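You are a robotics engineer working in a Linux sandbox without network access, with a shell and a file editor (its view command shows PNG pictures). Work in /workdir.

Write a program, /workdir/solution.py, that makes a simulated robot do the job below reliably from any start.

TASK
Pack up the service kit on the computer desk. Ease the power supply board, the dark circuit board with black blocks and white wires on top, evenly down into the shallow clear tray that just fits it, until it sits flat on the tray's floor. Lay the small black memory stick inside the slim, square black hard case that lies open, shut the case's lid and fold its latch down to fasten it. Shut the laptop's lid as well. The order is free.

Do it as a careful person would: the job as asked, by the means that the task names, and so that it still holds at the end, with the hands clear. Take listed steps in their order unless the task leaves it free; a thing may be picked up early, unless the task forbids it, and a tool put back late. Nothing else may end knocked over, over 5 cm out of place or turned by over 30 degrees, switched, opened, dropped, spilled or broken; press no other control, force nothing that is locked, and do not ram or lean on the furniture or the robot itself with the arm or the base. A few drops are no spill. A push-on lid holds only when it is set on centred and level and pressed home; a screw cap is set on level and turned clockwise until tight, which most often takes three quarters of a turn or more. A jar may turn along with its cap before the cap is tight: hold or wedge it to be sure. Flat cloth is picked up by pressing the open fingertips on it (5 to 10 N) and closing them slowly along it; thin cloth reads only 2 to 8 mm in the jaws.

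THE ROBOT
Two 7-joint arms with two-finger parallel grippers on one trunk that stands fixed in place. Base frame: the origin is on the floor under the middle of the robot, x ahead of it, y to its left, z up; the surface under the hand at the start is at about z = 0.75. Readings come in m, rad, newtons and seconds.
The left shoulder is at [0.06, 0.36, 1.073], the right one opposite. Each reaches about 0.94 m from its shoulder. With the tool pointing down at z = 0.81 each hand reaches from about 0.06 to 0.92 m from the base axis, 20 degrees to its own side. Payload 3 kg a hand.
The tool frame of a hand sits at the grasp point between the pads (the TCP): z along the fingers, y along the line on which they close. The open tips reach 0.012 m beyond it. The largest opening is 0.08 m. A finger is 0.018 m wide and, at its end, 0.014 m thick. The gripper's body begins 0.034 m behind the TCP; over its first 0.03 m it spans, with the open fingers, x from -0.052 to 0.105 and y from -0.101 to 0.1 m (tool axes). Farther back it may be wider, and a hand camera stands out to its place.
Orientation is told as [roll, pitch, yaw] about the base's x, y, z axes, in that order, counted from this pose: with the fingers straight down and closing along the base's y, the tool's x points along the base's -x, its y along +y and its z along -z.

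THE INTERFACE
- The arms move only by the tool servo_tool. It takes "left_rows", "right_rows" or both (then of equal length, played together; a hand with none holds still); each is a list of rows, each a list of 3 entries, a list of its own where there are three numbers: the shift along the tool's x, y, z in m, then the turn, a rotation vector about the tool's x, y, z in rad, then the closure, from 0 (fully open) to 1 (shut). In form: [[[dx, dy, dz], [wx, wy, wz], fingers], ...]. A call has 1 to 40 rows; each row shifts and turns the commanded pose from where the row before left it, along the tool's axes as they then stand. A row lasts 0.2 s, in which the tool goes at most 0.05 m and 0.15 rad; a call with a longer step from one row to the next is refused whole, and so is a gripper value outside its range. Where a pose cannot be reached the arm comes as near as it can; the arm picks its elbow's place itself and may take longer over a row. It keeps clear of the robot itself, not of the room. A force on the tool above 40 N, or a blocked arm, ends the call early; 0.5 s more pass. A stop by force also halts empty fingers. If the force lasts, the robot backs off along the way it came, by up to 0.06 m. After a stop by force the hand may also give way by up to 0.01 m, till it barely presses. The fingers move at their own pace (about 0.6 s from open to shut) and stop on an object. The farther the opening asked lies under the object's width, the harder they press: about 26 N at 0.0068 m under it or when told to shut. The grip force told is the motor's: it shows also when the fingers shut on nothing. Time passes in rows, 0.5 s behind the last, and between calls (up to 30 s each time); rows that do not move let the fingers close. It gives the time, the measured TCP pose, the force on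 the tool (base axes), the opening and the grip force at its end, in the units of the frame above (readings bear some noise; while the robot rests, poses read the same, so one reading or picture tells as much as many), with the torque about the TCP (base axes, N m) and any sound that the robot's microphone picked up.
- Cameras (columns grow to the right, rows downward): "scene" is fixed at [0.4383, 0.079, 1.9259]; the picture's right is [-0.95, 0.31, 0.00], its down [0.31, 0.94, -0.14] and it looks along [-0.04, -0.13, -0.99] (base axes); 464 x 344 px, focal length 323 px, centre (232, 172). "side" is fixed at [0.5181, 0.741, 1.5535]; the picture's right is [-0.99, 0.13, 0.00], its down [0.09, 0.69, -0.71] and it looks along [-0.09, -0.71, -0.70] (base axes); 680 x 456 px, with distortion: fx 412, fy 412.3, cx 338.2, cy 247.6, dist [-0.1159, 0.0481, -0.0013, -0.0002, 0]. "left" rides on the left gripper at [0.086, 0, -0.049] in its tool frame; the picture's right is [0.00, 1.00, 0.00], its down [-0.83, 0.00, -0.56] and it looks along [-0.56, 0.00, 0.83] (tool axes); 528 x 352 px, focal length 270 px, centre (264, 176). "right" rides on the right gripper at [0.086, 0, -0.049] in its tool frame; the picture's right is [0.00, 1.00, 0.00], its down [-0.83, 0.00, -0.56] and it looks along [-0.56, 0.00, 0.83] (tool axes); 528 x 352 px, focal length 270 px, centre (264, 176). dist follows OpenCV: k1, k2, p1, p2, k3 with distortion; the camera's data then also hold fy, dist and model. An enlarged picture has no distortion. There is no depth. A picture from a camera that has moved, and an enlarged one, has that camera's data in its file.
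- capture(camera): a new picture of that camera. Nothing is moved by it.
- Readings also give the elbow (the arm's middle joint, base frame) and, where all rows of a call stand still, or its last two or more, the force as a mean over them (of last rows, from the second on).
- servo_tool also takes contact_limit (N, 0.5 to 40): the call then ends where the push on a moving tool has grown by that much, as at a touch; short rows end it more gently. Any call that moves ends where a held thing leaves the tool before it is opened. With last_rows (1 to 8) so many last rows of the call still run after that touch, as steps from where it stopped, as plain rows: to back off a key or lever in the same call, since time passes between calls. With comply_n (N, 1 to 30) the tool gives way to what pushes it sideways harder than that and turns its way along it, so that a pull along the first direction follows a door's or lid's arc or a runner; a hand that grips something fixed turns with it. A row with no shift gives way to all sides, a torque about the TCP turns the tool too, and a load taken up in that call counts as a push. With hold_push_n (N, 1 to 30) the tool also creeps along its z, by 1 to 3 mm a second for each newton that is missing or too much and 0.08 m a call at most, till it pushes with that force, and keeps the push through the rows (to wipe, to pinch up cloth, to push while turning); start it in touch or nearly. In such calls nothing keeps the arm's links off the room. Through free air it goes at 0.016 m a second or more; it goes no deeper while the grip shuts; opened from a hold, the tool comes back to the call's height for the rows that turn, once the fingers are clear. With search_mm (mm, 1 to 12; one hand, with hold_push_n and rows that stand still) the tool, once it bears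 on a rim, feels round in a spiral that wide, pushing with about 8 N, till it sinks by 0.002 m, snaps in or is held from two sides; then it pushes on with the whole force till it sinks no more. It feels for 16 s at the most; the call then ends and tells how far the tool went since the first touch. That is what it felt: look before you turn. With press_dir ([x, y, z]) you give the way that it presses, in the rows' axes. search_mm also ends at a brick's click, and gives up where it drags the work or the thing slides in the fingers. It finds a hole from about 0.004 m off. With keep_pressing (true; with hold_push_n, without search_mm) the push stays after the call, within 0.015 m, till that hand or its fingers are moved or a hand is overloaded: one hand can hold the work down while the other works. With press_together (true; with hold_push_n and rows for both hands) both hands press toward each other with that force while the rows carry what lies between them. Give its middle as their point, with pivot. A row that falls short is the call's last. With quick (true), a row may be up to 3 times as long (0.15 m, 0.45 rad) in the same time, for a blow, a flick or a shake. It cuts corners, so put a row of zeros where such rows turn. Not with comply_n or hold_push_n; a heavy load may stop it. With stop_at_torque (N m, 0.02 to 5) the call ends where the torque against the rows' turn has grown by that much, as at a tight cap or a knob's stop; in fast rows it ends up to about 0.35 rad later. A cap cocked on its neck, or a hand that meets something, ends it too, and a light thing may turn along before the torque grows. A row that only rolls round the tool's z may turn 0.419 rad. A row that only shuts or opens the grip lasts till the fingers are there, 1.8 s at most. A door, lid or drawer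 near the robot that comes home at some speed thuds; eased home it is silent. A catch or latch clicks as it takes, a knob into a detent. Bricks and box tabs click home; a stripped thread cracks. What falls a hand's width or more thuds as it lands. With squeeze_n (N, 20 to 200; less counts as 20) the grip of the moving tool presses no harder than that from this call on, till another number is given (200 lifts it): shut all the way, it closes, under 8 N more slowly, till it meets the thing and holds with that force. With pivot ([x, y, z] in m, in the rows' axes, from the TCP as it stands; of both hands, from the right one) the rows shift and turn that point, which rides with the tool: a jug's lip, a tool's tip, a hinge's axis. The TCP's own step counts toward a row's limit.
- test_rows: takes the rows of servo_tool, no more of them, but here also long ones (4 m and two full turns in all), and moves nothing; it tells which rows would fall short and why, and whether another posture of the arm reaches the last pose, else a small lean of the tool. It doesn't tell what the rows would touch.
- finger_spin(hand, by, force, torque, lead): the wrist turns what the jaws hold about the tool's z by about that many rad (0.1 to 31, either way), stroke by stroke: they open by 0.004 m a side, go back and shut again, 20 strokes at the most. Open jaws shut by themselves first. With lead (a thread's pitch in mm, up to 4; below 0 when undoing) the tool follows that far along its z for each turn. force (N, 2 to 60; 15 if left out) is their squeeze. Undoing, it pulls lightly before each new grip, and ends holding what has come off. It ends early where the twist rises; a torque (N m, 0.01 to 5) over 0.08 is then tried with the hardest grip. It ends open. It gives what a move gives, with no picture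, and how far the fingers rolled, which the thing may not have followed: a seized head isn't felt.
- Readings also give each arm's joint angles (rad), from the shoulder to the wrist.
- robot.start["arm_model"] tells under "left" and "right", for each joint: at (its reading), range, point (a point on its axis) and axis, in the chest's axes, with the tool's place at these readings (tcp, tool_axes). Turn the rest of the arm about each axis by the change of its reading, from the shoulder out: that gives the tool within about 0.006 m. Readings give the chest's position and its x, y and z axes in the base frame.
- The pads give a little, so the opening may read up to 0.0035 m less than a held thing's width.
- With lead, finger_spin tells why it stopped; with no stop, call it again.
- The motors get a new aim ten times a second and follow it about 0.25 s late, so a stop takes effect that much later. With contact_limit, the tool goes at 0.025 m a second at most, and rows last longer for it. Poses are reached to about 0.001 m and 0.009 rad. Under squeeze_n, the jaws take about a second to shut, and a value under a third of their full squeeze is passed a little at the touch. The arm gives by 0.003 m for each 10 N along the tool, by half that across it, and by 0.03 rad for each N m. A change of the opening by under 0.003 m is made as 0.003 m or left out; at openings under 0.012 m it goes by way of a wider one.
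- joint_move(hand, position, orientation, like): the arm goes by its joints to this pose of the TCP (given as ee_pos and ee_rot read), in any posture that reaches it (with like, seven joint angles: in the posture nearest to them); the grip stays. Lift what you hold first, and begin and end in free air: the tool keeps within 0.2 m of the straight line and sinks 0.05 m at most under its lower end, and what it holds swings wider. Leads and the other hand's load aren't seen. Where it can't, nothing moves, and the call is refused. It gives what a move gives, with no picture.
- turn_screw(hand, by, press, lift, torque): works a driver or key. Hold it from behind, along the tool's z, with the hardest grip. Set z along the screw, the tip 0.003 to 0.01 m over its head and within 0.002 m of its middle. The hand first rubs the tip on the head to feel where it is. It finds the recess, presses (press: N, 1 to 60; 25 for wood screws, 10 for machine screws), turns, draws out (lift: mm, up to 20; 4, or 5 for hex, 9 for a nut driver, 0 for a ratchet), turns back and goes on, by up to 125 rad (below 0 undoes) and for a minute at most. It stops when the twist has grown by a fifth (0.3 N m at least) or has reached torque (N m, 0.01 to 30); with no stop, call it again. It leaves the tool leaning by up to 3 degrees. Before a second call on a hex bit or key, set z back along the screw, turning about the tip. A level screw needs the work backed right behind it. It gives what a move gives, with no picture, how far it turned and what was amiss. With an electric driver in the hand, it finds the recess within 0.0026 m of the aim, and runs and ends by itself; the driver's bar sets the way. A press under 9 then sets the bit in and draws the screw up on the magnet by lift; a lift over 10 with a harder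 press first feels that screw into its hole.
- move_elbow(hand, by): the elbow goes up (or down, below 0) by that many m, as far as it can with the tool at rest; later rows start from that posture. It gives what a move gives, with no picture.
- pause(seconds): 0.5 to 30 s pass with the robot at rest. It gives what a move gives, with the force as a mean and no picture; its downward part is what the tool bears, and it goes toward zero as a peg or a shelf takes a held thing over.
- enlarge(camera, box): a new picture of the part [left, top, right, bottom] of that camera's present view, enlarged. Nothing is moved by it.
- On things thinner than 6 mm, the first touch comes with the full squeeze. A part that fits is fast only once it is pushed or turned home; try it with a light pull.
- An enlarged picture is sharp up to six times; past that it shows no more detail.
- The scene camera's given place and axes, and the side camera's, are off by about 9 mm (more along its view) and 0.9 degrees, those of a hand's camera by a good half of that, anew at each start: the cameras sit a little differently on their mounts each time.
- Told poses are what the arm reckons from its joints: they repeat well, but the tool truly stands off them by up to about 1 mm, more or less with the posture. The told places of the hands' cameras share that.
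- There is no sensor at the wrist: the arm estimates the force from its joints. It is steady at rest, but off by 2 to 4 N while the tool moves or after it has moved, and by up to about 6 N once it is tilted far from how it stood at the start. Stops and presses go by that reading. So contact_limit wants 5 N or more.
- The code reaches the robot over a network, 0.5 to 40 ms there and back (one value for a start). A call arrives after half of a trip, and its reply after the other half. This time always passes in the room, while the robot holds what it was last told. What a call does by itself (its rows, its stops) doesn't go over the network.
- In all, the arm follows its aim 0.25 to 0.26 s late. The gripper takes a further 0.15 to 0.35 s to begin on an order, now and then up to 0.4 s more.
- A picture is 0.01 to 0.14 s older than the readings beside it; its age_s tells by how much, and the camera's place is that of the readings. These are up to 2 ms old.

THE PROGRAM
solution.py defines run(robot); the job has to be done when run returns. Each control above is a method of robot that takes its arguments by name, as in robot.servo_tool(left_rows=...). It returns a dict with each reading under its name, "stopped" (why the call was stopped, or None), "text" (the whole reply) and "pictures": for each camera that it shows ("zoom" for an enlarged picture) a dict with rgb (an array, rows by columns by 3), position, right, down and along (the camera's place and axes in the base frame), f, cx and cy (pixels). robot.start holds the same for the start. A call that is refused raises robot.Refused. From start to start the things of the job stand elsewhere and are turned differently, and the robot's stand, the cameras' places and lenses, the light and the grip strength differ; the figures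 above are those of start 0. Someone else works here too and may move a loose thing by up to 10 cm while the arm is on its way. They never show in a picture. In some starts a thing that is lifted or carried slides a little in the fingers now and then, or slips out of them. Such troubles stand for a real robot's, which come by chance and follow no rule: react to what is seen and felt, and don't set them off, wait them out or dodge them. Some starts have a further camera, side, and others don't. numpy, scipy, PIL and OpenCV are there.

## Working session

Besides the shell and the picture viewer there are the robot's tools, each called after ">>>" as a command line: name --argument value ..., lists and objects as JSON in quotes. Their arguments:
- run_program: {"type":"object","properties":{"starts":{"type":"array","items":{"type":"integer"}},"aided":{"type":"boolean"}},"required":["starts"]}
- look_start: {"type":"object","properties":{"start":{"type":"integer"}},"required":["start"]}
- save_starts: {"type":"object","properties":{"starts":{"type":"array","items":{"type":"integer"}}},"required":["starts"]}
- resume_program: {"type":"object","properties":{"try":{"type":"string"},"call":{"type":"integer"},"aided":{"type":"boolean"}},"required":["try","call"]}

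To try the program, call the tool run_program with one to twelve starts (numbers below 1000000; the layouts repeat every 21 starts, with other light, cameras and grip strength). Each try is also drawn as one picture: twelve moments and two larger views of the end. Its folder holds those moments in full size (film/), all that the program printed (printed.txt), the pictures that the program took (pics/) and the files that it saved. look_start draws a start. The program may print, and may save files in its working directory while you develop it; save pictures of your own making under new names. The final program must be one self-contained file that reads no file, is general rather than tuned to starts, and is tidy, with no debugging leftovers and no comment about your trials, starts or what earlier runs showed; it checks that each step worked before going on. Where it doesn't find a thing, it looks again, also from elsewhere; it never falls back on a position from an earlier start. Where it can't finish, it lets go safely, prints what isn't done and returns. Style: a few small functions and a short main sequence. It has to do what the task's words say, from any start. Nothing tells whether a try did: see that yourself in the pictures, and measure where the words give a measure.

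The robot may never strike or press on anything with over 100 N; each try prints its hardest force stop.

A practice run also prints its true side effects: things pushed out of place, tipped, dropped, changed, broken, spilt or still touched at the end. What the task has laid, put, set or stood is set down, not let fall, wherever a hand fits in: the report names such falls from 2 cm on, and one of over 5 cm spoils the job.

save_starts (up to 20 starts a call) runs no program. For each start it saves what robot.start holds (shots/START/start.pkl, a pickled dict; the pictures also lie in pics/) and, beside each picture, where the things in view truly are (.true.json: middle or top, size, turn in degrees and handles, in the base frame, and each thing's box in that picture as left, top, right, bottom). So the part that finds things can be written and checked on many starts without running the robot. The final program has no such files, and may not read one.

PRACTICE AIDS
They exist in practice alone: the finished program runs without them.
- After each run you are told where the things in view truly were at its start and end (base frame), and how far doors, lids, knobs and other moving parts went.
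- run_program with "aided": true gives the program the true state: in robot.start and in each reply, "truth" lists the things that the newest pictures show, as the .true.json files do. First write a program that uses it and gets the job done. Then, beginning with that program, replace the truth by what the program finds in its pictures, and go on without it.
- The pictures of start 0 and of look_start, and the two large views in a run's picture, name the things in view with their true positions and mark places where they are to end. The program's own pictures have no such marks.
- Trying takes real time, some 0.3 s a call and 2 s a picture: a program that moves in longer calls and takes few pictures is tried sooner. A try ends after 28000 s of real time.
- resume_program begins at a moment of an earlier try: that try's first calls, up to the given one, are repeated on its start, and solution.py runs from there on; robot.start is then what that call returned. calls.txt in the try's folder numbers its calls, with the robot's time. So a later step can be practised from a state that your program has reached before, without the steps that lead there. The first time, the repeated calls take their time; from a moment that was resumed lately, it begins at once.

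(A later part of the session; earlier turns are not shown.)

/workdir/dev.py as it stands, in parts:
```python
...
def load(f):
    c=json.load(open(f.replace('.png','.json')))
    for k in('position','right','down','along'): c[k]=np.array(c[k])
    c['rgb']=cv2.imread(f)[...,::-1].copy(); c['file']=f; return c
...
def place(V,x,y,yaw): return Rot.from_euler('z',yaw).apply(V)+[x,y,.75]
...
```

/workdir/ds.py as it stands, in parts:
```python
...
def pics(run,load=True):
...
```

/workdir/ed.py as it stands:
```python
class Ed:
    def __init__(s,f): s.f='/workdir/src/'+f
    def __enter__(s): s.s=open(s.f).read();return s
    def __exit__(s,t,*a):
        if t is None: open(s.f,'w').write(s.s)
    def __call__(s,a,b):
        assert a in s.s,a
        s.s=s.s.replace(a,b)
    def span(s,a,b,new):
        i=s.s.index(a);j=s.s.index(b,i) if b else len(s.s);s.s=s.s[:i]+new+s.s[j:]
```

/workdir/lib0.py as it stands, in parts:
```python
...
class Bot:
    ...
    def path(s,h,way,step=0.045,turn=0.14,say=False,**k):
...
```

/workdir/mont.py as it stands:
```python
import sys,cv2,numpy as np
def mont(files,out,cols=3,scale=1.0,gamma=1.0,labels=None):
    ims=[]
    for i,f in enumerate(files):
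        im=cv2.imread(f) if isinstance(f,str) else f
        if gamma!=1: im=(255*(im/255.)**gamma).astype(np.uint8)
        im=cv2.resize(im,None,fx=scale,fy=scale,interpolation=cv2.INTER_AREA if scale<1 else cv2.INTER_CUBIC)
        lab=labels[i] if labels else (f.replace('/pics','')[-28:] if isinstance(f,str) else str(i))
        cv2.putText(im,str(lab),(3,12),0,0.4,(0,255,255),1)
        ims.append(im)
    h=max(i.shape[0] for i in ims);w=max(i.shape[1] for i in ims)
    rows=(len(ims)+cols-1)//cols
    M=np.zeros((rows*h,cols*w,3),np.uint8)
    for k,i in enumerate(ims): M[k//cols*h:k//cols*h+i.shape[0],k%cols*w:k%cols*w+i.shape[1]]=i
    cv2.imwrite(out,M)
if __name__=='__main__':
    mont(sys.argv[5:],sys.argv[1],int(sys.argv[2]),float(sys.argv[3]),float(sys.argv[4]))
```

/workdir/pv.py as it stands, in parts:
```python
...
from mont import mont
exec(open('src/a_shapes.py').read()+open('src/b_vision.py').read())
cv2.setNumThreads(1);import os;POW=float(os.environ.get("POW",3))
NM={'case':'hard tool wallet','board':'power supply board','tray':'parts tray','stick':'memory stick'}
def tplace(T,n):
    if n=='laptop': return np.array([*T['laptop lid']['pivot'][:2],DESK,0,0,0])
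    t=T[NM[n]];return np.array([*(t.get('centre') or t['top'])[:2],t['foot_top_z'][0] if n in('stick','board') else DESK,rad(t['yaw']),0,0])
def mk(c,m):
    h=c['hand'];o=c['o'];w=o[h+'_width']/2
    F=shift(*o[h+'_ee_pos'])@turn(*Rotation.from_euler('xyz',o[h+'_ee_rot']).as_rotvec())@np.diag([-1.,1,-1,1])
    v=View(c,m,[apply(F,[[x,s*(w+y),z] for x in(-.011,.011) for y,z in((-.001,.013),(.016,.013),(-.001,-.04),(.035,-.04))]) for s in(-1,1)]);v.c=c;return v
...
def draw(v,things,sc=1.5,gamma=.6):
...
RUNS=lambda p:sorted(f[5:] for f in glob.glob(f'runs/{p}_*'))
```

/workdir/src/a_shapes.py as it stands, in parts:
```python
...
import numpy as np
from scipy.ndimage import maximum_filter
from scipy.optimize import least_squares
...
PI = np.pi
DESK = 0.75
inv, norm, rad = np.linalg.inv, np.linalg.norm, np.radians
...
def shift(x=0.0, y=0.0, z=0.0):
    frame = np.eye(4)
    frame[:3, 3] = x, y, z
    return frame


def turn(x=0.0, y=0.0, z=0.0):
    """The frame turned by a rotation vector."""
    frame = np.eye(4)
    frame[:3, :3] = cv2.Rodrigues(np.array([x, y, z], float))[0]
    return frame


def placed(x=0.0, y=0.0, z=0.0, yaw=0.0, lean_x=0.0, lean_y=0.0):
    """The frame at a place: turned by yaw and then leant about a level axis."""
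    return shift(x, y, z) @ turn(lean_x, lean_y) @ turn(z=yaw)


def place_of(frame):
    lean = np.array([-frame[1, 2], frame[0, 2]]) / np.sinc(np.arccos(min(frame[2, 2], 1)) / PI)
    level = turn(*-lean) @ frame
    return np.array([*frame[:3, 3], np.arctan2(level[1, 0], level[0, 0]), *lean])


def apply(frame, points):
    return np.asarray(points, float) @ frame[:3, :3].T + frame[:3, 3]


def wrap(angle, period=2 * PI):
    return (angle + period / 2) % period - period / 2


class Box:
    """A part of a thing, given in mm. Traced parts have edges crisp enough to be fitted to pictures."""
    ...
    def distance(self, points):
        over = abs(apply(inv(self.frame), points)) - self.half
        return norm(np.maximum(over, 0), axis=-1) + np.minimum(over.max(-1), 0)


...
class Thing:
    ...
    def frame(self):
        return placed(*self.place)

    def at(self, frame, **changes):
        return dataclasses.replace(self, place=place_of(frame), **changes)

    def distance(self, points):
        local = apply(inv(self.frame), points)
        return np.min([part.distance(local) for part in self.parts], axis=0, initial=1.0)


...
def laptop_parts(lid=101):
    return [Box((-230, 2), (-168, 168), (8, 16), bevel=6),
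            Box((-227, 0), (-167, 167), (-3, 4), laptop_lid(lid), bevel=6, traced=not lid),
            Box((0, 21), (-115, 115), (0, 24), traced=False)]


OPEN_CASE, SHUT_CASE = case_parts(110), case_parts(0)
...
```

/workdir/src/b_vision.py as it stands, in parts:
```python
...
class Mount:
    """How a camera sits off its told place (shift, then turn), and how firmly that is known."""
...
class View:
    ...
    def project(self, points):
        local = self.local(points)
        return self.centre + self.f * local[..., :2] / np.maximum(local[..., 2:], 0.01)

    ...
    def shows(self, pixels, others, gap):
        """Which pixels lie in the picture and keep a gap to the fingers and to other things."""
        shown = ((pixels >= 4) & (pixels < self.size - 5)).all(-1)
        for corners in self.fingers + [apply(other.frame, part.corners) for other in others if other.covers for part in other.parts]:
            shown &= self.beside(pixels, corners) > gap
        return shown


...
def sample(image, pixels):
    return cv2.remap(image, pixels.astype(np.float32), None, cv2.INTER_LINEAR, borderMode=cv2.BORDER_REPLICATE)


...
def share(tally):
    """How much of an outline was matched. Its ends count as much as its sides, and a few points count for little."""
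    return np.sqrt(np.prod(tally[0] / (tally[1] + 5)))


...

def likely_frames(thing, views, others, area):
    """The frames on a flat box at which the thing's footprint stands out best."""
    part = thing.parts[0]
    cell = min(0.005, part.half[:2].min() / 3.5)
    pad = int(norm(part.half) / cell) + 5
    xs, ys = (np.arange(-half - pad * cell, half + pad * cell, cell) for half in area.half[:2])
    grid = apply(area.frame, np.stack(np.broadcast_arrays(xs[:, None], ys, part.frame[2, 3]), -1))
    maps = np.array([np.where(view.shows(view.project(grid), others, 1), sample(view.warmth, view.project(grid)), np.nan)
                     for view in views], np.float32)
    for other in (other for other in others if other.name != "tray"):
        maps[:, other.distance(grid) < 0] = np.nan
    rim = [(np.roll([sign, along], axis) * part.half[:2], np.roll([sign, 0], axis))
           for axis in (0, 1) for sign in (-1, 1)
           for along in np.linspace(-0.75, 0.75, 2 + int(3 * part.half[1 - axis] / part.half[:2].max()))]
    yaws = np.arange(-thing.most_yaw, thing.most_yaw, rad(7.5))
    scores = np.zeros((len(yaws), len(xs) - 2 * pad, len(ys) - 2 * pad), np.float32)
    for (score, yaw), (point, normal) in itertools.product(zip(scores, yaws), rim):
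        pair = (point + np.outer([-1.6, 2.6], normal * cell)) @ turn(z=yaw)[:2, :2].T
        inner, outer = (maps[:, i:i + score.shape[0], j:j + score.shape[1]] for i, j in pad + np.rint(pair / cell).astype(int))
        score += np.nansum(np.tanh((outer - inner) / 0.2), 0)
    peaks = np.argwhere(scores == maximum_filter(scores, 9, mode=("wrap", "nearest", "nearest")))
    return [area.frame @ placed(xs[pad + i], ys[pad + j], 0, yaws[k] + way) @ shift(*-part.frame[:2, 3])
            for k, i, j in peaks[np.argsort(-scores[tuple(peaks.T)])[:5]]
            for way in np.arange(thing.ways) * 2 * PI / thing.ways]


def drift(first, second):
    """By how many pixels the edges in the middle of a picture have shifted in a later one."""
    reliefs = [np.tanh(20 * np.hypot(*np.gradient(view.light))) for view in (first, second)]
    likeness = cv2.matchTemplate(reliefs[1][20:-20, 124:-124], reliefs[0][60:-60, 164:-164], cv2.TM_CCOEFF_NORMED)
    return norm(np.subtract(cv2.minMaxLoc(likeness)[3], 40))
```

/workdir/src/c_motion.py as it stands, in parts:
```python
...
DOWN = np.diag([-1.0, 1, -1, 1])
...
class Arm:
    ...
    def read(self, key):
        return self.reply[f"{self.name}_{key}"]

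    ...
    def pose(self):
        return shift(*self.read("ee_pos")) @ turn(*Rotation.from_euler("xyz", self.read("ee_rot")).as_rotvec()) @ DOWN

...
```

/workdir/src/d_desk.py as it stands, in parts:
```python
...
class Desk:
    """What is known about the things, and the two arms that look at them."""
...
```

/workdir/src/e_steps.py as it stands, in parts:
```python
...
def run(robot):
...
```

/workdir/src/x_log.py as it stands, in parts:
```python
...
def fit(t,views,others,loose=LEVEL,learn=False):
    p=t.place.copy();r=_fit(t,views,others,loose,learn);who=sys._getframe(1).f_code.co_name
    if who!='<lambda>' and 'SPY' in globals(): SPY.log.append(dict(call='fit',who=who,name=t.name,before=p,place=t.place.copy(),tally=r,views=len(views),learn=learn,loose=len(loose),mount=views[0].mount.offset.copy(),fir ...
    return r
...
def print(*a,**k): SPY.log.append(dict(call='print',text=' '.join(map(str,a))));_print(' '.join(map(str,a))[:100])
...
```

View /workdir/v/a.png

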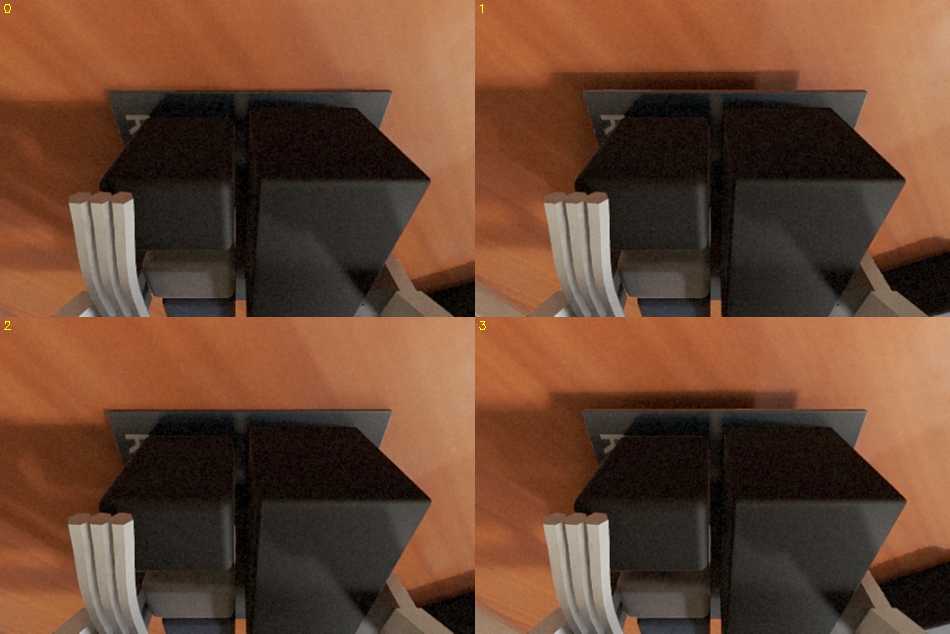

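```bash
cd /workdir
python3 show.py 014_start52 | grep -m1 -B7 -A2 "hardest" | cut -c1-200; echo; python3 show.py 014_start6 stow_stick | grep -B22 -A3 "no room" | grep -v "tour" | cut -c1-200; echo;  python3 show.py 014_start19 | grep  "fit\|>>" | head -12
```

```text
58 76.5 ravel/tuck_elbow joint_move 
59 78.4 oach/travel/move l [0.6952 0.1653 1.0419] y0.00 F[-1.0 0.1 1.4] w0.0   
60 79.1 oach/travel/move l [0.72 0.1481 1.0307] y-0.01 F[-1.0 1.2 -0.1] w0.0   
61 80.2 op/approach/grip l [0.72 0.1481 1.0307] y-0.01 F[-1.9 1.8 0.4] w0.0   
62 82.8 shut_laptop/move l [0.7202 0.1496 0.9873] y-0.01 F[-1.4 1.3 -0.2] w0.0   
63 90.3 shut_laptop/move l [0.4564 0.1484 0.8107] y0.00 F[-1.2 0.9 0.7] w0.0   {'aptop lid': 4.9}
64 91.5 ptop/meets/touch l [0.456 0.1485 0.7992] y0.00 F[-1.7 2.1 0.5] w0.0   {'aptop lid': 1.7}
65 93.2 ptop/meets/touch l [0.4556 0.148 0.7931] y0.00 F[-1.0 1.4 1.2] w0.0057  the force on the tool p stops so far:1 the hardest at 40 N {'aptop lid': -0.0}
66 95.1 shut_laptop/rise l [0.4561 0.1483 0.9435] y0.00 F[0.1 0.7 -0.8] w0.0  stops so far:1 the hardest at 40 N 
67 97.0 park/travel/move l [0.3936 0.2825 1.0755] y-0.00 F[-1.1 0.7 0.2] w0.0  stops so far:1 the hardest at 40 N 

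130 181.2 /make_room/touch l [0.5151 0.3408 0.773] y0.25 F[0.0 1.6 1.5] w0.0  the force on the tool c  
131 183.1 _stick/make_room l [0.5161 0.3588 0.7716] y0.25 F[-0.3 -4.5 7.9] w0.0   {'stick': (0.523 0.354 0.756 -76.0 14)}
132 184.4 k/make_room/rise l [0.5151 0.3596 0.869] y0.25 F[-1.3 -0.9 -0.5] w0.0   {'stick': (0.523 0.353 0.754 -76.0 0)}
135 187.6 ravel/tuck_elbow joint_move 
137 190.2 ravel/tuck_elbow joint_move 
   fit locate stick [0.5217 0.3539 0.75  ] -75.9 [[235, 52], [256, 52]]
   >> stow_stick: the hand has no room at the stick
156 211.4 park/travel/move l [0.4783 0.3172 1.0035] y-2.22 F[0.2 -0.4 1.4] w0.0   
157 213.3 park/travel/move l [0.4333 0.3389 1.063] y-1.45 F[0.4 0.6 -1.6] w0.0   
158 215.3 park/travel/move l [0.3886 0.3613 1.1197] y-0.67 F[0.6 0.5 -0.9] w0.0   

   >> stow_stick: the case does not lie openTraceback (most recent call last):
  File "/workdir/show.py", line 23, in <module>
    print(k,o.get('t',''),s[-16:],x.replace(', ',' '),str(ch or '').replace(', ',' '))
    ~~~~~^^^^^^^^^^^^^^^^^^^^^^^^^^^^^^^^^^^^^^^^^^^^^^^^^^^^^^^^^^^^^^^^^^^^^^^^^^^^^
BrokenPipeError: [Errno 32] Broken pipe
```

```bash
cd /workdir && cat >> pv.py <<'E'
exec(open('src/c_motion.py').read()+open('src/d_desk.py').read())
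class _R: start={}
def tours(run):
    "tours of a try: (tag, pictures, the fits logged after it)"
    L=pickle.load(open(f'runs/{run}/log.pkl','rb'));P=iter(ds.pics(run));out=[];cur=None;M={}
    for e in L:
        if e['call']=='capture':
            c=next(P)
            if 'tour' in c['tag']:
                if cur is None or cur['fits'] or len(cur['P'])==4 or cur['tag']!=c['tag']: cur=dict(tag=c['tag'],P=[],fits=[],mount=M.get(c['hand']));out.append(cur)
                cur['P'].append(c)
            else: cur=None
        elif e['call']=='fit':
            if cur: cur['fits'].append(e)
            M[c['hand']]=(e['mount'],e['firm'])
    return out
def views_of(t):
    m=Mount()
    if t['mount']: m.offset,m.firmness=t['mount']
    return [mk(c,m) for c in t['P']]
def true_desk(T):
    d=Desk(_R)
    for t in d.things[:5]:
        if t.name=='laptop' or NM[t.name] in T: t.place=tplace(T,t.name)
    d.surroundings.place=d.laptop.place
    if T['laptop lid']['now']<5: d.laptop.parts=laptop_parts(0)
    if T.get('hard tool wallet lid',{'now':100})['now']<5: d.case.parts=SHUT_CASE
    return d
E
cat > t12.py <<'E'
exec(open('pv.py').read())
L=[e for e in pickle.load(open('runs/014_start52/log.pkl','rb')) if 'o' in e]
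print(L[65]['o']['stopped'],L[65]['args'].keys(),L[65]['args']['left_rows'][0],len(L[65]['args']['left_rows']))
TT=tours('014_start19')
for t in TT[:8]:
    print(t['tag'][8:],t['P'][0]['hand'],[(f['name'],f['shut'],round(share(f['tally']),2),round(norm((f['place']-tplace(f['T'],f['name']))[:2])*1e3)) for f in t['fits'] if not f['learn']])
t=TT[1];V=views_of(t);d=true_desk(t['P'][-1]['T'])
f=[f for f in t['fits'] if f['name']=='case'][0];fake=d.case.at(placed(*f['place']),parts=SHUT_CASE)
print(f['place'],fit(d.case,V,[d.laptop]))
mont([draw(v,[d.case,d.laptop,fake],1) for v in V],'v/a.png',2)
E
python3 t12.py
```

```text
stopped in row 7 (left hand): the force on the tool passed its limit at 40 N (the readings are from after the stop); the commanded pose is now the measured one dict_keys(['left_rows', 'contact_limit']) [[0.0004759024904307241, -6.304381902910716e-06, 0.0010644639042559634], [-0.0001666666527777759, -8.333330555555008e-05, 8.33333333327989e-08], 1.0] 12
survey/find/tour/look left [('laptop', False, np.float64(0.89), 1), ('stick', False, np.float64(0.91), 2)]
survey/find/tour/look right [('case', True, np.float64(0.77), 6), ('board', False, np.float64(0.87), 1), ('board', False, np.float64(0.87), 1), ('tray', False, np.float64(0.8), 1)]
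stow_stick/find/tour/look right [('case', True, np.float64(0.91), 258)]
stow_stick/find/tour/look right [('case', False, np.float64(0.86), 2)]
stow_stick/find/tour/look left [('stick', False, np.float64(0.95), 1)]
shut_case/find/tour/look right [('case', False, np.float64(0.6), 0)]
seat_board/find/tour/look right [('tray', False, np.float64(0.88), 1)]
seat_board/find/tour/look right [('board', False, np.float64(0.84), 0), ('board', False, np.float64(0.72), 0)]
[ 0.4875127  -0.15055478  0.75       -3.06656408 -0.          0.        ] [[206.  41.]
 [263.  62.]]
```

View /workdir/v/a.png

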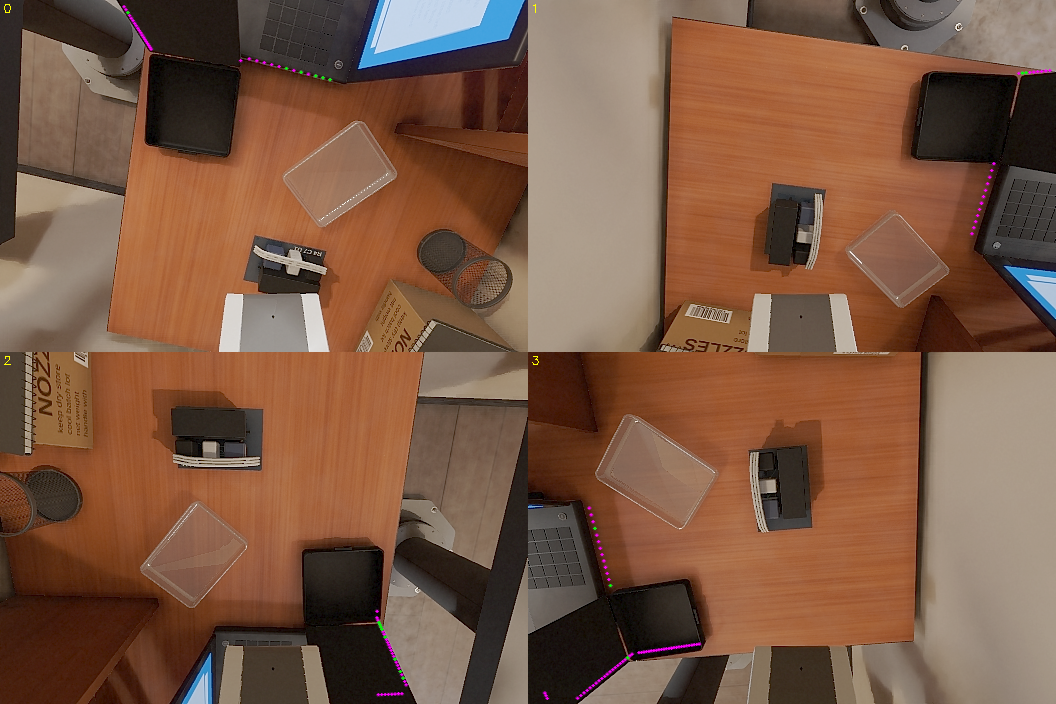

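```bash
cd /workdir && cat > t12.py <<'E'
exec(open('pv.py').read())
TT=tours('014_start19');t=TT[2];V=views_of(t);d=true_desk(t['P'][-1]['T'])
f=[f for f in t['fits'] if f['name']=='case'][0];fake=d.case.at(placed(*f['place']),parts=SHUT_CASE);print(f['tally'])
ims=[draw(v,[fake],1) for v in V[:2]]
TT=tours('014_start39')
for k,t in enumerate(TT[:14]):
    print(k,t['tag'][8:18],t['P'][0]['hand'],[(f['name'],f['loose'],round(float(share(f['tally'])),2),((f['place']-tplace(f['T'],f['name']))[:3]*1e3).round().tolist(),round(np.degrees(wrap((f['place']-tplace(f['T'],f['name']))[3])))) for f in t['fits'] if not f['learn']])
k=[k for k,t in enumerate(TT) if len({f['name'] for f in t['fits']}&{'board','tray'})==2 and 'seat' in t['tag']][0]
t=TT[k];V=views_of(t);d=true_desk(t['P'][-1]['T'])
for f in t['fits']: getattr(d,f['name']).place=f['place']
ims+=[draw(v,[d.board,d.tray],1) for v in V[:2]]
mont(ims,'v/a.png',2)
E
python3 t12.py
```

```text
[[73. 81.]
 [78. 81.]]
0 survey/fin left [('laptop', 3, 0.91, [-0.0, -0.0, 0.0], 0), ('stick', 3, 0.92, [0.0, 2.0, 0.0], 0)]
1 survey/fin right [('case', 3, 0.87, [0.0, 0.0, 0.0], 0), ('board', 6, 0.93, [0.0, -0.0, -0.0], 0), ('board', 3, 0.88, [0.0, -0.0, 0.0], 0), ('tray', 3, 0.84, [0.0, -1.0, 0.0], 180)]
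2 stow_stick right [('case', 3, 0.86, [0.0, -0.0, 0.0], 0)]
3 stow_stick left [('stick', 3, 0.95, [0.0, 0.0, 0.0], 0)]
4 shut_case/ right [('case', 3, 0.87, [0.0, -0.0, 0.0], 0)]
5 seat_board right [('tray', 3, 0.89, [0.0, -0.0, 0.0], 180)]
6 seat_board right [('board', 6, 0.95, [0.0, -1.0, 1.0], 0), ('board', 3, 0.95, [0.0, -1.0, 0.0], 0)]
7 seat_board right [('tray', 3, 0.8, [0.0, -1.0, 0.0], 180)]
8 seat_board right [('board', 6, 0.87, [0.0, -1.0, 0.0], 0), ('board', 3, 0.86, [1.0, -1.0, 0.0], 0)]
9 seat_board right [('board', 6, 0.61, [0.0, -1.0, 5.0], -1), ('board', 3, 0.63, [0.0, -0.0, 5.0], -1), ('tray', 3, 0.83, [0.0, -1.0, 0.0], 180)]
10 seat_board right [('tray', 3, 0.89, [-0.0, -1.0, 0.0], 180)]
11 seat_board right [('board', 6, 0.64, [0.0, -0.0, 5.0], -1), ('board', 3, 0.64, [0.0, -0.0, 5.0], -1)]
12 seat_board right [('tray', 3, 0.89, [0.0, -0.0, 0.0], 180)]
13 seat_board right [('board', 6, 0.63, [0.0, -0.0, 5.0], 0), ('board', 3, 0.63, [0.0, -0.0, 5.0], 0)]
```

View /workdir/v/a.png

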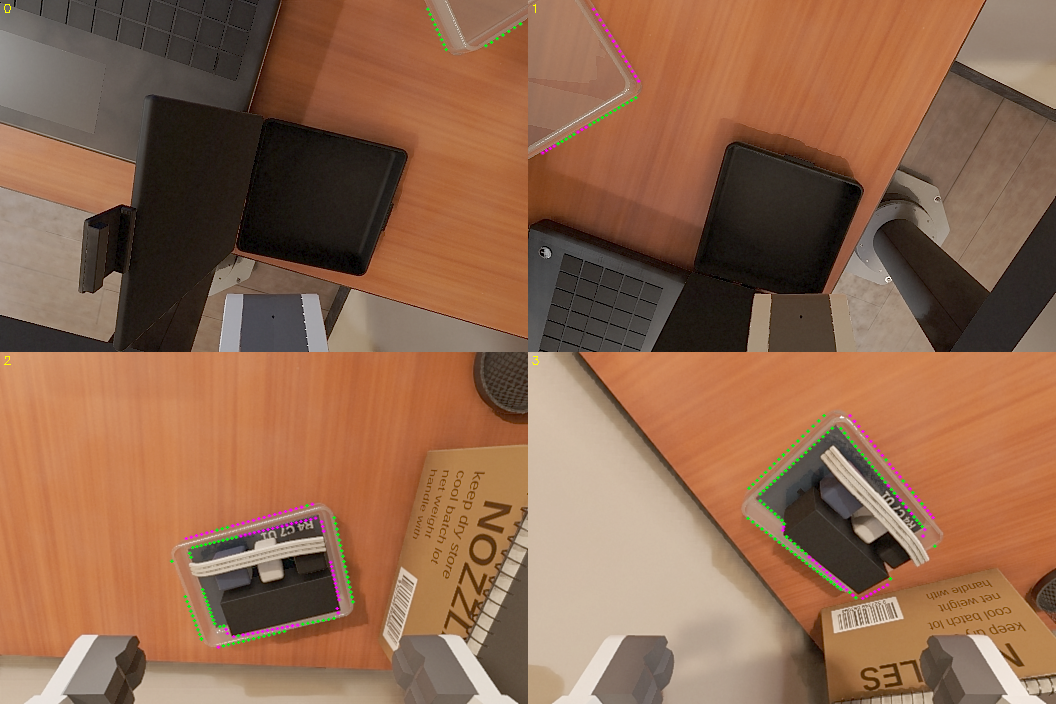

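```bash
cd /workdir && cat > /tmp/e.py <<'E'
import sys;sys.path.insert(0,'/workdir')
from ed import Ed
with Ed('b_vision.py') as e:
    e('''        profile = sample(view.warmth, pixels[:, None] + offsets[:, None] * normals[:, None])
''','''        profile = view.tone(thing, pixels[:, None] + offsets[:, None] * normals[:, None])
''')
    e('''    def beside(self''','''    def tone(self, thing, pixels):
        """A measure that is lower on the thing than round it."""
        return sample(self.warmth, pixels) + DARK * thing.covers * sample(self.light, pixels)

    def beside(self''')
    e("sample(view.warmth, view.project(grid)), np.nan)","view.tone(thing, view.project(grid)), np.nan)")
    e("merit[best] > 0.025","merit[best] > 0.025 + MORE * thing.covers")
    e("GLARE = 1.45 ","DARK=MORE=0\nGLARE = 1.45 ")
E
python3 /tmp/e.py
cat > bench.py <<'E'
# true and false shares on the logged tours:  bench.py RUNS "DARK=.1;MORE=.02" ...
exec(open('pv.py').read())
def one(run):
    out=[]
    for k,t in enumerate(tours(run)[:12]):
        for f in [f for f in t['fits'] if f['learn']]:
            T=f['T'];d=true_desk(T);th=getattr(d,f['name']);others=[x for x in d.things if x.name in f['others'] and x.place is not None]
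            if th.name=='laptop': continue
            V=views_of(t);area=Box((-300,200),(-700,310),(0,0),d.laptop.frame)
            fr=likely_frames(th,V,others,area)+[placed(*th.place[:2]+.003,DESK,th.place[3]+.03)]
            good=[(0,0,0)];bad=[(0,'')]
            for F in fr:
                g=th.at(F);s=share(fit(g,V,others));e=g.place-th.place;ey=abs(wrap(e[3],PI if th.name=='tray' else 2*PI))
                if norm(e[:2])<.008 and ey<.15: good.append((s,norm(e[:2])*1e3,np.degrees(ey)))
                elif norm(e[:2])>.02 or ey>.3: bad.append((s,'turned' if norm(e[:2])<.02 else 'far'))
            name=th.name+'S'*(th.parts is SHUT_CASE)+'In'*bool(th.name in('board','tray') and d.board.place is not None and d.board.place[2]>DESK+.002)
            out.append((name,run[9:]+f'/{k}',*max(good),*max(bad)))
    return out
if __name__=='__main__':
  for cfg in sys.argv[2:]:
    exec(cfg);print('==',cfg);R=sum(Pool(2).map(one,sum((RUNS(a) for a in sys.argv[1].split(',')),[]),1),[])
    for n in sorted({r[0] for r in R}):
        Q=[r for r in R if r[0]==n];a=min(Q,key=lambda r:r[2]);b=max(Q,key=lambda r:r[5]*(r[6]=='far'));c=min(Q,key=lambda r:r[2]-r[5])
        print(f'{n:8}{len(Q):3} true min {a[2]:.2f}({a[1]}) mean {np.mean([r[2] for r in Q]):.2f} far {b[5]*(b[6]=="far"):.2f}({b[1]}) margin {c[2]-c[5]:.2f}({c[1]},{c[6]}) err {np.mean([r[3] for r in Q]):.2f} max {max(r[3] for r in Q):.1f}')
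E
time python3 bench.py 014 "DARK=0" "DARK=.1;MORE=.02" "DARK=.25;MORE=.04"
```

```text
== DARK=0
board    28 true min 0.73(19/7) mean 0.91 far 0.76(34/8) margin 0.13(5/1,turned) err 1.38 max 3.1
boardIn  11 true min 0.55(7/8) mean 0.67 far 0.52(9/7) margin 0.07(19/8,far) err 1.78 max 3.4
case     41 true min 0.59(19/2) mean 0.86 far 0.85(19/2) margin -0.26(19/2,far) err 1.67 max 3.8
caseS     8 true min 0.88(8/9) mean 0.91 far 0.90(19/9) margin 0.04(19/9,far) err 1.61 max 2.3
stick    35 true min 0.75(7/4) mean 0.91 far 0.00(17/0) margin 0.01(9/0,turned) err 1.38 max 4.4
tray     29 true min 0.74(52/1) mean 0.86 far 0.61(7/1) margin 0.14(7/1,far) err 1.50 max 3.1
trayIn   11 true min 0.70(52/9) mean 0.88 far 0.54(39/10) margin 0.18(52/9,far) err 1.40 max 3.2
== DARK=.1;MORE=.02
board    28 true min 0.63(19/7) mean 0.92 far 0.72(6/10) margin 0.14(5/1,turned) err 1.47 max 3.4
boardIn  11 true min 0.44(19/8) mean 0.63 far 0.57(6/11) margin -0.02(19/8,far) err 1.50 max 2.6
case     41 true min 0.51(19/2) mean 0.89 far 0.80(19/2) margin -0.29(19/2,far) err 1.71 max 6.3
caseS     8 true min 0.91(9/8) mean 0.94 far 0.90(19/9) margin 0.02(19/9,far) err 1.67 max 2.5
stick    35 true min 0.67(7/4) mean 0.93 far 0.63(52/5) margin 0.05(7/4,turned) err 1.27 max 3.8
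tray     29 true min 0.74(52/1) mean 0.86 far 0.61(7/1) margin 0.14(7/1,far) err 1.50 max 3.1
trayIn   11 true min 0.70(52/9) mean 0.88 far 0.54(39/10) margin 0.18(52/9,far) err 1.40 max 3.2
== DARK=.25;MORE=.04
Still running in the background as job /tmp/bash_jobs.1000/e97dba9f7cf9 (pid 4321).
```

```bash
kill -- -$(cat /tmp/bash_jobs.1000/e97dba9f7cf9/pid); cd /workdir && cat > /tmp/e.py <<'E'
import sys;sys.path.insert(0,'/workdir')
from ed import Ed
with Ed('b_vision.py') as e:
    e('view.tone(thing, pixels[:, None] + offsets','sample(view.warmth, pixels[:, None] + offsets')
    e.span('    def tone(','    def beside(','')
    e("view.tone(thing, view.project(grid)), np.nan)","sample(view.warmth, view.project(grid)), np.nan)")
    e(" + MORE * thing.covers","")
    e("DARK=MORE=0\n","")
E
python3 /tmp/e.py
cat > bench.py <<'E'
# candidates of the logged tours with their features -> cand.pkl
exec(open('pv.py').read())
def one(run):
    out=[]
    for k,t in enumerate(tours(run)[:12]):
        for f in [f for f in t['fits'] if f['learn']]:
            T=f['T'];d=true_desk(T);th=getattr(d,f['name']);others=[x for x in d.things if x.name in f['others'] and x.place is not None]
            if th.name=='laptop': continue
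            V=views_of(t);area=Box((-300,200),(-700,310),(0,0),d.laptop.frame)
            fr=likely_frames(th,V,others,area)+[placed(*th.place[:2]+.003,DESK,th.place[3]+.03)]
            name=th.name+'S'*(th.parts is SHUT_CASE)+'In'*bool(th.name in('board','tray') and d.board.place is not None and d.board.place[2]>DESK+.002)
            C=[]
            for F in fr:
              for parts in (OPEN_CASE,SHUT_CASE) if th.name=='case' and norm(F[:2,3]-th.place[:2])<.02 else [th.parts]:
                g=th.at(F,parts=parts);ta=fit(g,V,others);e=g.place-th.place;ey=abs(wrap(e[3],PI if th.name=='tray' else 2*PI))
                kind='far' if norm(e[:2])>.02 else 'shape' if parts is not th.parts else 'turned' if ey>.3 else 'true' if norm(e[:2])<.008 and ey<.15 else 'near'
                if share(ta)<.3 and kind!='true': continue
                ins=[]
                for p in g.parts[:2]:
                    P=apply(g.frame@p.frame,p.half*list(itertools.product(*[np.linspace(-.8,.8,5)]*2,[0])))
                    ins.append(np.concatenate([sample(v.warmth,v.project(P)[None])[0][v.shows(v.project(P),[],0)] for v in V]))
                C.append(dict(kind=kind,tally=ta,s=share(ta),e=e,cen=[bool(v.shows(v.project(g.place[None,:3]),[],-1e9)[0]) for v in V],ins=ins,wood=np.percentile(V[0].warmth,85),
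                  over={o.name:o.distance(apply(g.frame,g.parts[0].grid)).min() for o in others},loc=g.place-d.laptop.place))
            out.append((name,run[9:]+f'/{k}',C))
    return out
if __name__=='__main__':
    pickle.dump(sum(Pool(2).map(one,sum((RUNS(a) for a in sys.argv[1].split(',')),[]),1),[]),open('cand.pkl','wb'))
E
time python3 bench.py 014
cat > t13.py <<'E'
import pickle,numpy as np
R=pickle.load(open('cand.pkl','rb'))
def d(c): return f"{c['kind']} s{c['s']:.2f} n{c['tally'][1].astype(int).tolist()} cen{sum(c['cen'])} wood{[round(float((i>c['wood']*.6).mean()),2) if len(i) else None for i in c['ins']]} over {min(c['over'].values())*1e3:.0f}{min(c['over'],key=c['over'].get)[:2]}"
for n,tag,C in R:
    t=max((c for c in C if c['kind']=='true'),key=lambda c:c['s'])
    for kind in('far','shape','turned'):
        b=max((c for c in C if c['kind']==kind),key=lambda c:c['s'],default=None)
        if b and (b['s']>.55 if kind=='far' or(kind=='shape' and n=='caseS') else b['s']>t['s']-.08 and n!='stick'): print(n,tag,d(t),'|',d(b),b['loc'][:2].round(2))
print('true with few centres',[(n,tag,sum(c['cen'])) for n,tag,C in R for c in C[-2:] if c['kind']=='true' and sum(c['cen'])<3])
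E
python3 t13.py
```

```text
board 17/1 true s0.94 n[104, 133] cen4 wood[0.04, 0.02] over 59ca | far s0.64 n[46, 82] cen4 wood[0.08, 0.0] over 2ca [ 0.01 -0.43]
tray 17/1 true s0.82 n[67, 110] cen3 wood[0.87] over 4su | far s0.59 n[51, 84] cen4 wood[0.15] over -2ca [ 0.01 -0.4 ]
board 17/7 true s0.93 n[101, 135] cen4 wood[0.0, 0.0] over 60ca | far s0.63 n[58, 106] cen3 wood[0.46, 0.54] over -2su [ 0.05 -0.65]
caseS 17/10 true s0.93 n[225, 91] cen4 wood[0.0, 0.0] over 4st | far s0.79 n[100, 71] cen2 wood[0.02, 0.07] over -13bo [ 0.06 -0.62]
case 19/1 true s0.68 n[263, 62] cen4 wood[0.0, 0.0] over 18la | shape s0.77 n[212, 87] cen4 wood[0.0, 0.0] over 15la [-0.21 -0.26]
case 19/2 true s0.59 n[255, 80] cen4 wood[0.0, 0.0] over 15la | far s0.85 n[84, 55] cen3 wood[0.62, None] over -3tr [ 0.04 -0.31]
case 19/2 true s0.59 n[255, 80] cen4 wood[0.0, 0.0] over 15la | shape s0.59 n[205, 51] cen4 wood[0.0, 0.0] over 14la [-0.21 -0.25]
case 19/3 true s0.86 n[90, 17] cen2 wood[0.0, 0.0] over 15la | turned s0.79 n[99, 20] cen2 wood[0.0, 0.5] over 15la [-0.21 -0.25]
case 19/5 true s0.60 n[271, 63] cen4 wood[0.0, 0.0] over 4st | shape s0.66 n[201, 69] cen4 wood[0.0, 0.0] over 4st [-0.21 -0.25]
case 19/5 true s0.60 n[271, 63] cen4 wood[0.0, 0.0] over 4st | turned s0.54 n[261, 67] cen4 wood[0.0, 0.91] over 4st [-0.21 -0.25]
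caseS 19/9 true s0.95 n[224, 91] cen4 wood[0.0, 0.0] over 4st | far s0.90 n[61, 46] cen3 wood[0.0, 0.0] over -12bo [ 0.04 -0.31]
board 2/1 true s0.94 n[95, 166] cen4 wood[0.0, 0.0] over 67ca | far s0.70 n[75, 90] cen3 wood[0.74, 0.91] over 30su [ 0.06 -0.6 ]
caseS 2/8 true s0.90 n[225, 91] cen4 wood[0.0, 0.0] over 4st | shape s0.58 n[326, 64] cen4 wood[0.0, 0.89] over 4st [-0.11 -0.33]
case 34/4 true s0.88 n[313, 76] cen4 wood[0.0, 0.0] over 60bo | far s0.69 n[134, 23] cen3 wood[0.88, 1.0] over -3tr [ 0.04 -0.45]
case 34/6 true s0.88 n[319, 76] cen4 wood[0.0, 0.0] over 4st | far s0.66 n[128, 39] cen3 wood[0.9, 1.0] over -3tr [ 0.04 -0.44]
board 34/8 true s0.94 n[101, 148] cen4 wood[0.0, 0.0] over 44ca | far s0.76 n[88, 95] cen3 wood[0.7, 1.0] over 4tr [ 0.03 -0.44]
case 39/1 true s0.87 n[324, 152] cen4 wood[0.0, 0.33] over 36la | shape s0.82 n[223, 121] cen4 wood[0.0, 0.02] over 36la [-0.1  -0.27]
board 39/1 true s0.84 n[116, 102] cen4 wood[0.0, 0.0] over 60su | far s0.60 n[109, 107] cen4 wood[0.16, 0.27] over 93su [-0.21 -0.57]
board 39/6 true s0.95 n[101, 136] cen4 wood[0.0, 0.0] over 60su | far s0.60 n[94, 109] cen4 wood[0.91, 1.0] over 4tr [ 0.04 -0.58]
case 4/1 true s0.81 n[337, 121] cen4 wood[0.0, 0.27] over 68la | shape s0.77 n[227, 110] cen4 wood[0.0, 0.0] over 67la [-0.21 -0.3 ]
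board 4/1 true s0.93 n[98, 134] cen4 wood[0.0, 0.0] over 32ca | far s0.64 n[72, 121] cen4 wood[0.15, 0.28] over 9ca [-0.17 -0.45]
board 4/6 true s0.91 n[109, 137] cen4 wood[0.0, 0.0] over 33ca | far s0.60 n[36, 72] cen2 wood[0.74, 1.0] over 4tr [ 0.04 -0.53]
board 4/8 true s0.89 n[108, 138] cen4 wood[0.0, 0.0] over 24ca | far s0.63 n[43, 61] cen2 wood[0.78, 1.0] over 4tr [ 0.04 -0.53]
board 4/10 true s0.91 n[109, 137] cen4 wood[0.0, 0.0] over 23ca | far s0.59 n[44, 59] cen2 wood[0.54, 1.0] over 4tr [ 0.07 -0.51]
case 5/2 true s0.89 n[288, 78] cen4 wood[0.0, 0.0] over 71bo | far s0.75 n[92, 36] cen2 wood[0.97, 1.0] over -3tr [ 0.03 -0.33]
case 5/4 true s0.85 n[321, 90] cen4 wood[0.0, 0.0] over 71bo | far s0.61 n[33, 42] cen1 wood[0.89, None] over -3tr [ 0.03 -0.33]
case 5/8 true s0.84 n[317, 89] cen4 wood[0.0, 0.0] over 4st | far s0.71 n[48, 42] cen1 wood[0.88, None] over -3tr [ 0.03 -0.33]
board 52/8 true s0.87 n[105, 167] cen4 wood[0.0, 0.0] over 121su | far s0.65 n[72, 60] cen2 wood[0.88, 1.0] over 4tr [ 0.01 -0.56]
caseS 52/10 true s0.91 n[224, 91] cen4 wood[0.0, 0.0] over 4st | far s0.72 n[42, 51] cen0 wood[0.0, 0.0] over -12bo [ 0.02 -0.59]
board 6/1 true s0.88 n[105, 146] cen4 wood[0.0, 0.0] over 92su | far s0.59 n[105, 113] cen4 wood[0.32, 0.21] over 84su [-0.21 -0.56]
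board 6/10 true s0.92 n[108, 126] cen4 wood[0.0, 0.0] over 90tr | far s0.66 n[62, 71] cen3 wood[0.87, 0.94] over 4tr [ 0.01 -0.52]
stick 7/0 true s0.90 n[256, 52] cen4 wood[0.27, 0.27] over 77su | far s0.55 n[128, 26] cen2 wood[0.26, 0.24] over 94la [-0.01 -0.29]
board 7/1 true s0.93 n[113, 106] cen4 wood[0.0, 0.0] over 67su | far s0.64 n[108, 100] cen4 wood[0.19, 0.28] over 105su [-0.25 -0.55]
tray 7/1 true s0.75 n[95, 133] cen4 wood[0.86] over 44su | far s0.61 n[24, 100] cen4 wood[0.0] over -2ca [ 0.04 -0.33]
case 7/2 true s0.90 n[314, 77] cen4 wood[0.0, 0.0] over 64tr | far s0.62 n[108, 32] cen2 wood[0.98, 0.75] over -3tr [ 0.05 -0.56]
case 7/5 true s0.91 n[299, 76] cen4 wood[0.0, 0.0] over 4st | far s0.62 n[106, 32] cen2 wood[0.96, 0.75] over -3tr [ 0.05 -0.56]
board 7/7 true s0.91 n[98, 156] cen4 wood[0.0, 0.0] over 66su | far s0.60 n[61, 113] cen2 wood[0.76, 0.81] over 4tr [ 0.03 -0.57]
caseS 7/9 true s0.91 n[228, 91] cen4 wood[0.0, 0.0] over 4st | far s0.65 n[79, 54] cen2 wood[0.08, 0.17] over -13bo [ 0.05 -0.56]
stick 8/0 true s0.89 n[256, 52] cen4 wood[0.35, 0.34] over 64su | far s0.58 n[128, 26] cen2 wood[0.22, 0.2] over 95la [-0.19 -0.29]
board 8/1 true s0.93 n[114, 143] cen4 wood[0.0, 0.0] over 96ca | far s0.55 n[106, 145] cen4 wood[0.95, 0.95] over 105su [-0.15 -0.54]
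case 8/5 true s0.85 n[298, 80] cen4 wood[0.0, 0.0] over 4st | far s0.60 n[87, 18] cen3 wood[0.55, 1.0] over -3tr [-0.14 -0.56]
board 8/7 true s0.90 n[100, 183] cen4 wood[0.0, 0.0] over 80tr | far s0.57 n[61, 54] cen2 wood[0.65, 1.0] over 4tr [-0.12 -0.55]
caseS 8/9 true s0.88 n[224, 91] cen4 wood[0.0, 0.0] over 4st | far s0.74 n[35, 50] cen3 wood[0.05, 0.03] over -9bo [-0.14 -0.56]
board 9/1 true s0.93 n[93, 118] cen3 wood[0.0, 0.0] over 1su | far s0.60 n[102, 140] cen4 wood[0.75, 0.56] over 68su [ 0.06 -0.37]
caseS 9/8 true s0.89 n[226, 91] cen4 wood[0.0, 0.0] over 4st | far s0.78 n[20, 60] cen2 wood[0.12, 0.16] over -11bo [ 0.07 -0.36]
true with few centres [('case', '19/3', 2), ('board', '9/6', 2)]bash: kill: (-4321) - No such process

real	3m54.738s
user	7m31.125s
sys	0m2.419s
```

```bash
cd /workdir && cat > /tmp/e.py <<'E'
import sys;sys.path.insert(0,'/workdir')
from ed import Ed
with Ed('a_shapes.py') as e:
    e("import maximum_filter","import maximum_filter, percentile_filter")
with Ed('b_vision.py') as e:
    e.span('def likely_frames(','    rim = [','''def plausible(thing, views, others):
    """Whether a dark thing can stand there: it runs into no other, and no wood shows where its main parts are."""
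    for part in thing.parts[:2] if thing.covers else []:
        points = apply(thing.frame, 0.8 * part.grid + 0.2 * part.grid.mean(0))
        wood = np.concatenate([sample(view.warmth, view.project(points[None]))[0, view.shows(view.project(points), [], 0)]
                               > 0.7 * view.wood for view in views])
        if wood.sum() > 0.55 * len(wood) or any(other.covers and other.distance(points).min() < -0.005 for other in others):
            return False
    return True


def raster(area, height, cell, pad):
    """Points in rows and columns over a flat box, and so many cells beyond it."""
    xs, ys = (np.arange(-half - pad * cell, half + pad * cell, cell) for half in area.half[:2])
    return apply(area.frame, np.stack(np.broadcast_arrays(xs[:, None], ys, height), -1))


def likely_frames(thing, views, others, area):
    """The frames on a flat box at which the thing's footprint stands out best."""
    part = thing.parts[0]
    cell = min(0.005, part.half[:2].min() / 3.5)
    pad = int(norm(part.half) / cell) + 5
    grid = raster(area, part.frame[2, 3], cell, pad)
    maps = np.array([np.where(view.shows(view.project(grid), others, 1), sample(view.warmth, view.project(grid)), np.nan)
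                     for view in views], np.float32)
    for other in others:
        maps[:, other.distance(grid) < 0] = np.nan
''')
    e("(len(yaws), len(xs) - 2 * pad, len(ys) - 2 * pad)","(len(yaws), *np.subtract(grid.shape[:2], 2 * pad))")
    e("[area.frame @ placed(xs[pad + i], ys[pad + j], 0, yaws[k] + way) @ shift(*-part.frame[:2, 3])",
      "[placed(*grid[pad + i, pad + j], place_of(area.frame)[3] + yaws[k] + way) @ inv(part.frame)")
    e.span('def drift(',None,'''def stick_on_black(views, area):
    """The stick's frame on a black surface, where its metal plug is the one bright spot; None if there is none."""
    grid = raster(area, 0.007, 0.001, 55)
    maps = [cv2.blur(sample(view.light, view.project(grid)), (3, 3)) for view in views]
    ring = np.rint(np.hypot(*np.mgrid[-13:14, -13:14])) == 13
    spots = [cv2.erode(light, np.ones((6, 6))) - percentile_filter(light, 70, footprint=ring) for light in maps]
    shine = cv2.blur(np.median(np.maximum(spots, 0), 0), (7, 7))[55:-55, 55:-55]
    plug = np.add(np.unravel_index(shine.argmax(), shine.shape), 55)
    sides = np.stack(np.meshgrid(np.arange(-52, 5), [-10.5, -6.5, 6.5, 10.5])[::-1], -1)

    def relief(yaw):
        lines = sample(np.median(maps, 0), (plug + sides @ turn(z=yaw)[:2, :2].T)[..., ::-1])
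        return abs(np.median(lines[::2] - lines[1::2], 1)).sum()
    global SH;SH=shine.max()
    if shine.max() > 0.0:
        yaw = place_of(area.frame)[3] + max(np.arange(-PI, PI, 0.02), key=relief)
        return placed(*grid[tuple(plug)], yaw) @ shift(0, -0.0245, -0.007)


def drift(thing, first, second):
    """By how many pixels a held thing has shifted between two pictures. It stands as in the second one."""
    pixels = np.stack(np.meshgrid(*map(np.arange, second.size)), -1)[40:-40, 40:-40]
    own = ~second.shows(pixels, [thing], 0) & second.shows(pixels, [], 0)
    likeness = cv2.matchTemplate(second.light, first.light[40:-40, 40:-40], cv2.TM_CCOEFF_NORMED, mask=own.astype(np.uint8))
    return norm(np.subtract(cv2.minMaxLoc(likeness)[3], 40))
''')
E
python3 /tmp/e.py
cat > t14.py <<'E'
exec(open('pv.py').read())
def one(run):
    out=[]
    for k,t in enumerate(tours(run)[:8]):
        T=t['P'][-1]['T'];d=true_desk(T);V=views_of(t)
        if d.case.place is None or d.stick.place is None: continue
        for nm,area in (('case',Box((-60,60),(-58,62),(3,3),d.case.frame)),('lap',Box((-227,0),(-167,167),(30.5,30.5),d.laptop.frame))):
            if nm=='case' and d.case.parts is SHUT_CASE: continue
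            F=stick_on_black(V,area);there=area.distance(d.stick.place[:3])<.005 and 'seat' not in t['tag']
            e=place_of(inv(d.stick.frame)@F) if F is not None else np.zeros(6)
            out.append((nm,there,run[9:]+f'/{k}',round(float(SH),2),round(e[0]*1e3),round(e[1]*1e3),round(np.degrees(e[3]))))
    return out
R=sum(Pool(2).map(one,sum((RUNS(a) for a in sys.argv[1].split(',')),[])),[])
for nm in('case','lap'):
    print(nm,[r[2:] for r in R if r[0]==nm and r[1]]);print(' false',sorted([r[2:4] for r in R if r[0]==nm and not r[1]],key=lambda r:-r[1])[:5])
E
time python3 t14.py 013,014
cat > t15.py <<'E'
exec(open('pv.py').read())
for run in RUNS('011')+RUNS('014'):
    P=[c for c in ds.pics(run) if 'seat_board' in c['tag'] and abs(c['o']['right_width']-.07)<.004]
    out=[]
    for c in P:
        v=mk(c,Mount());o=c['o'];pose=shift(*o['right_ee_pos'])@turn(*Rotation.from_euler('xyz',o['right_ee_rot']).as_rotvec())@DOWN
        d=true_desk(c['T'])
        if pose[2,3]<DESK+.04: first=v;hold=inv(pose)@d.board.frame
        else: out.append(round(float(drift(d.board.at(pose@hold),first,v))))
    print(run,out,end='; ')
E
python3 t15.py
```

```text
case [('17/5', 1.11, 2, 0, -1), ('19/5', 0.68, 0, 1, 1), ('2/4', 0.69, -1, -1, 0), ('34/6', 1.18, -2, -1, 2), ('39/4', 0.84, -1, 2, -1), ('4/4', 0.9, 1, 0, 1), ('52/6', 1.4, 1, 2, 1), ('7/5', 0.86, -1, 0, -4), ('8/5', 1.34, -1, -1, 0), ('9/4', 0.83, 1, 2, -3)]
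 false [('52/2', 0.08), ('17/1', 0.07), ('117/2', 0.02), ('17/2', 0.02), ('2/2', 0.02)]
lap [('108/2', 0.54, -1, 2, -1), ('116/2', 0.7, 0, 1, -3), ('117/2', 0.56, -1, 0, -3), ('123/2', 0.68, -1, 2, -2)]
 false [('116/0', 0.23), ('117/0', 0.22), ('5/0', 0.16), ('17/0', 0.15), ('123/0', 0.11)]
011_start22 [0, 4]; 011_start23 [0, 1]; 011_start26 [0, 0, 8]; 011_start28 [2, 1]; 011_start31 [0, 3]; 011_start34 []; 011_start38 [0, 1]; 011_start39 [24, 9, 0, 2]; 011_start40 [0, 1]; 011_start44 [0, 0]; 011_start52 [27, 35, 35, 0, 2]; 011_start55 [0, 2, 3]; 014_start17 [0, 1]; 014_start19 [0, 2]; 014_start2 [0, 0]; 014_start34 [1, 1]; 014_start39 [0, 0, 0]; 014_start4 [0, 0, 0, 0, 0, 0, 28, 0, 0, 0, 0, 0]; 014_start5 [0, 0]; 014_start52 [0, 1]; 014_start6 [0, 0]; 014_start7 [0, 0]; 014_start8 [0, 0]; 014_start9 [0, 0]; 
real	3m42.613s
user	7m9.342s
sys	0m1.282s
```

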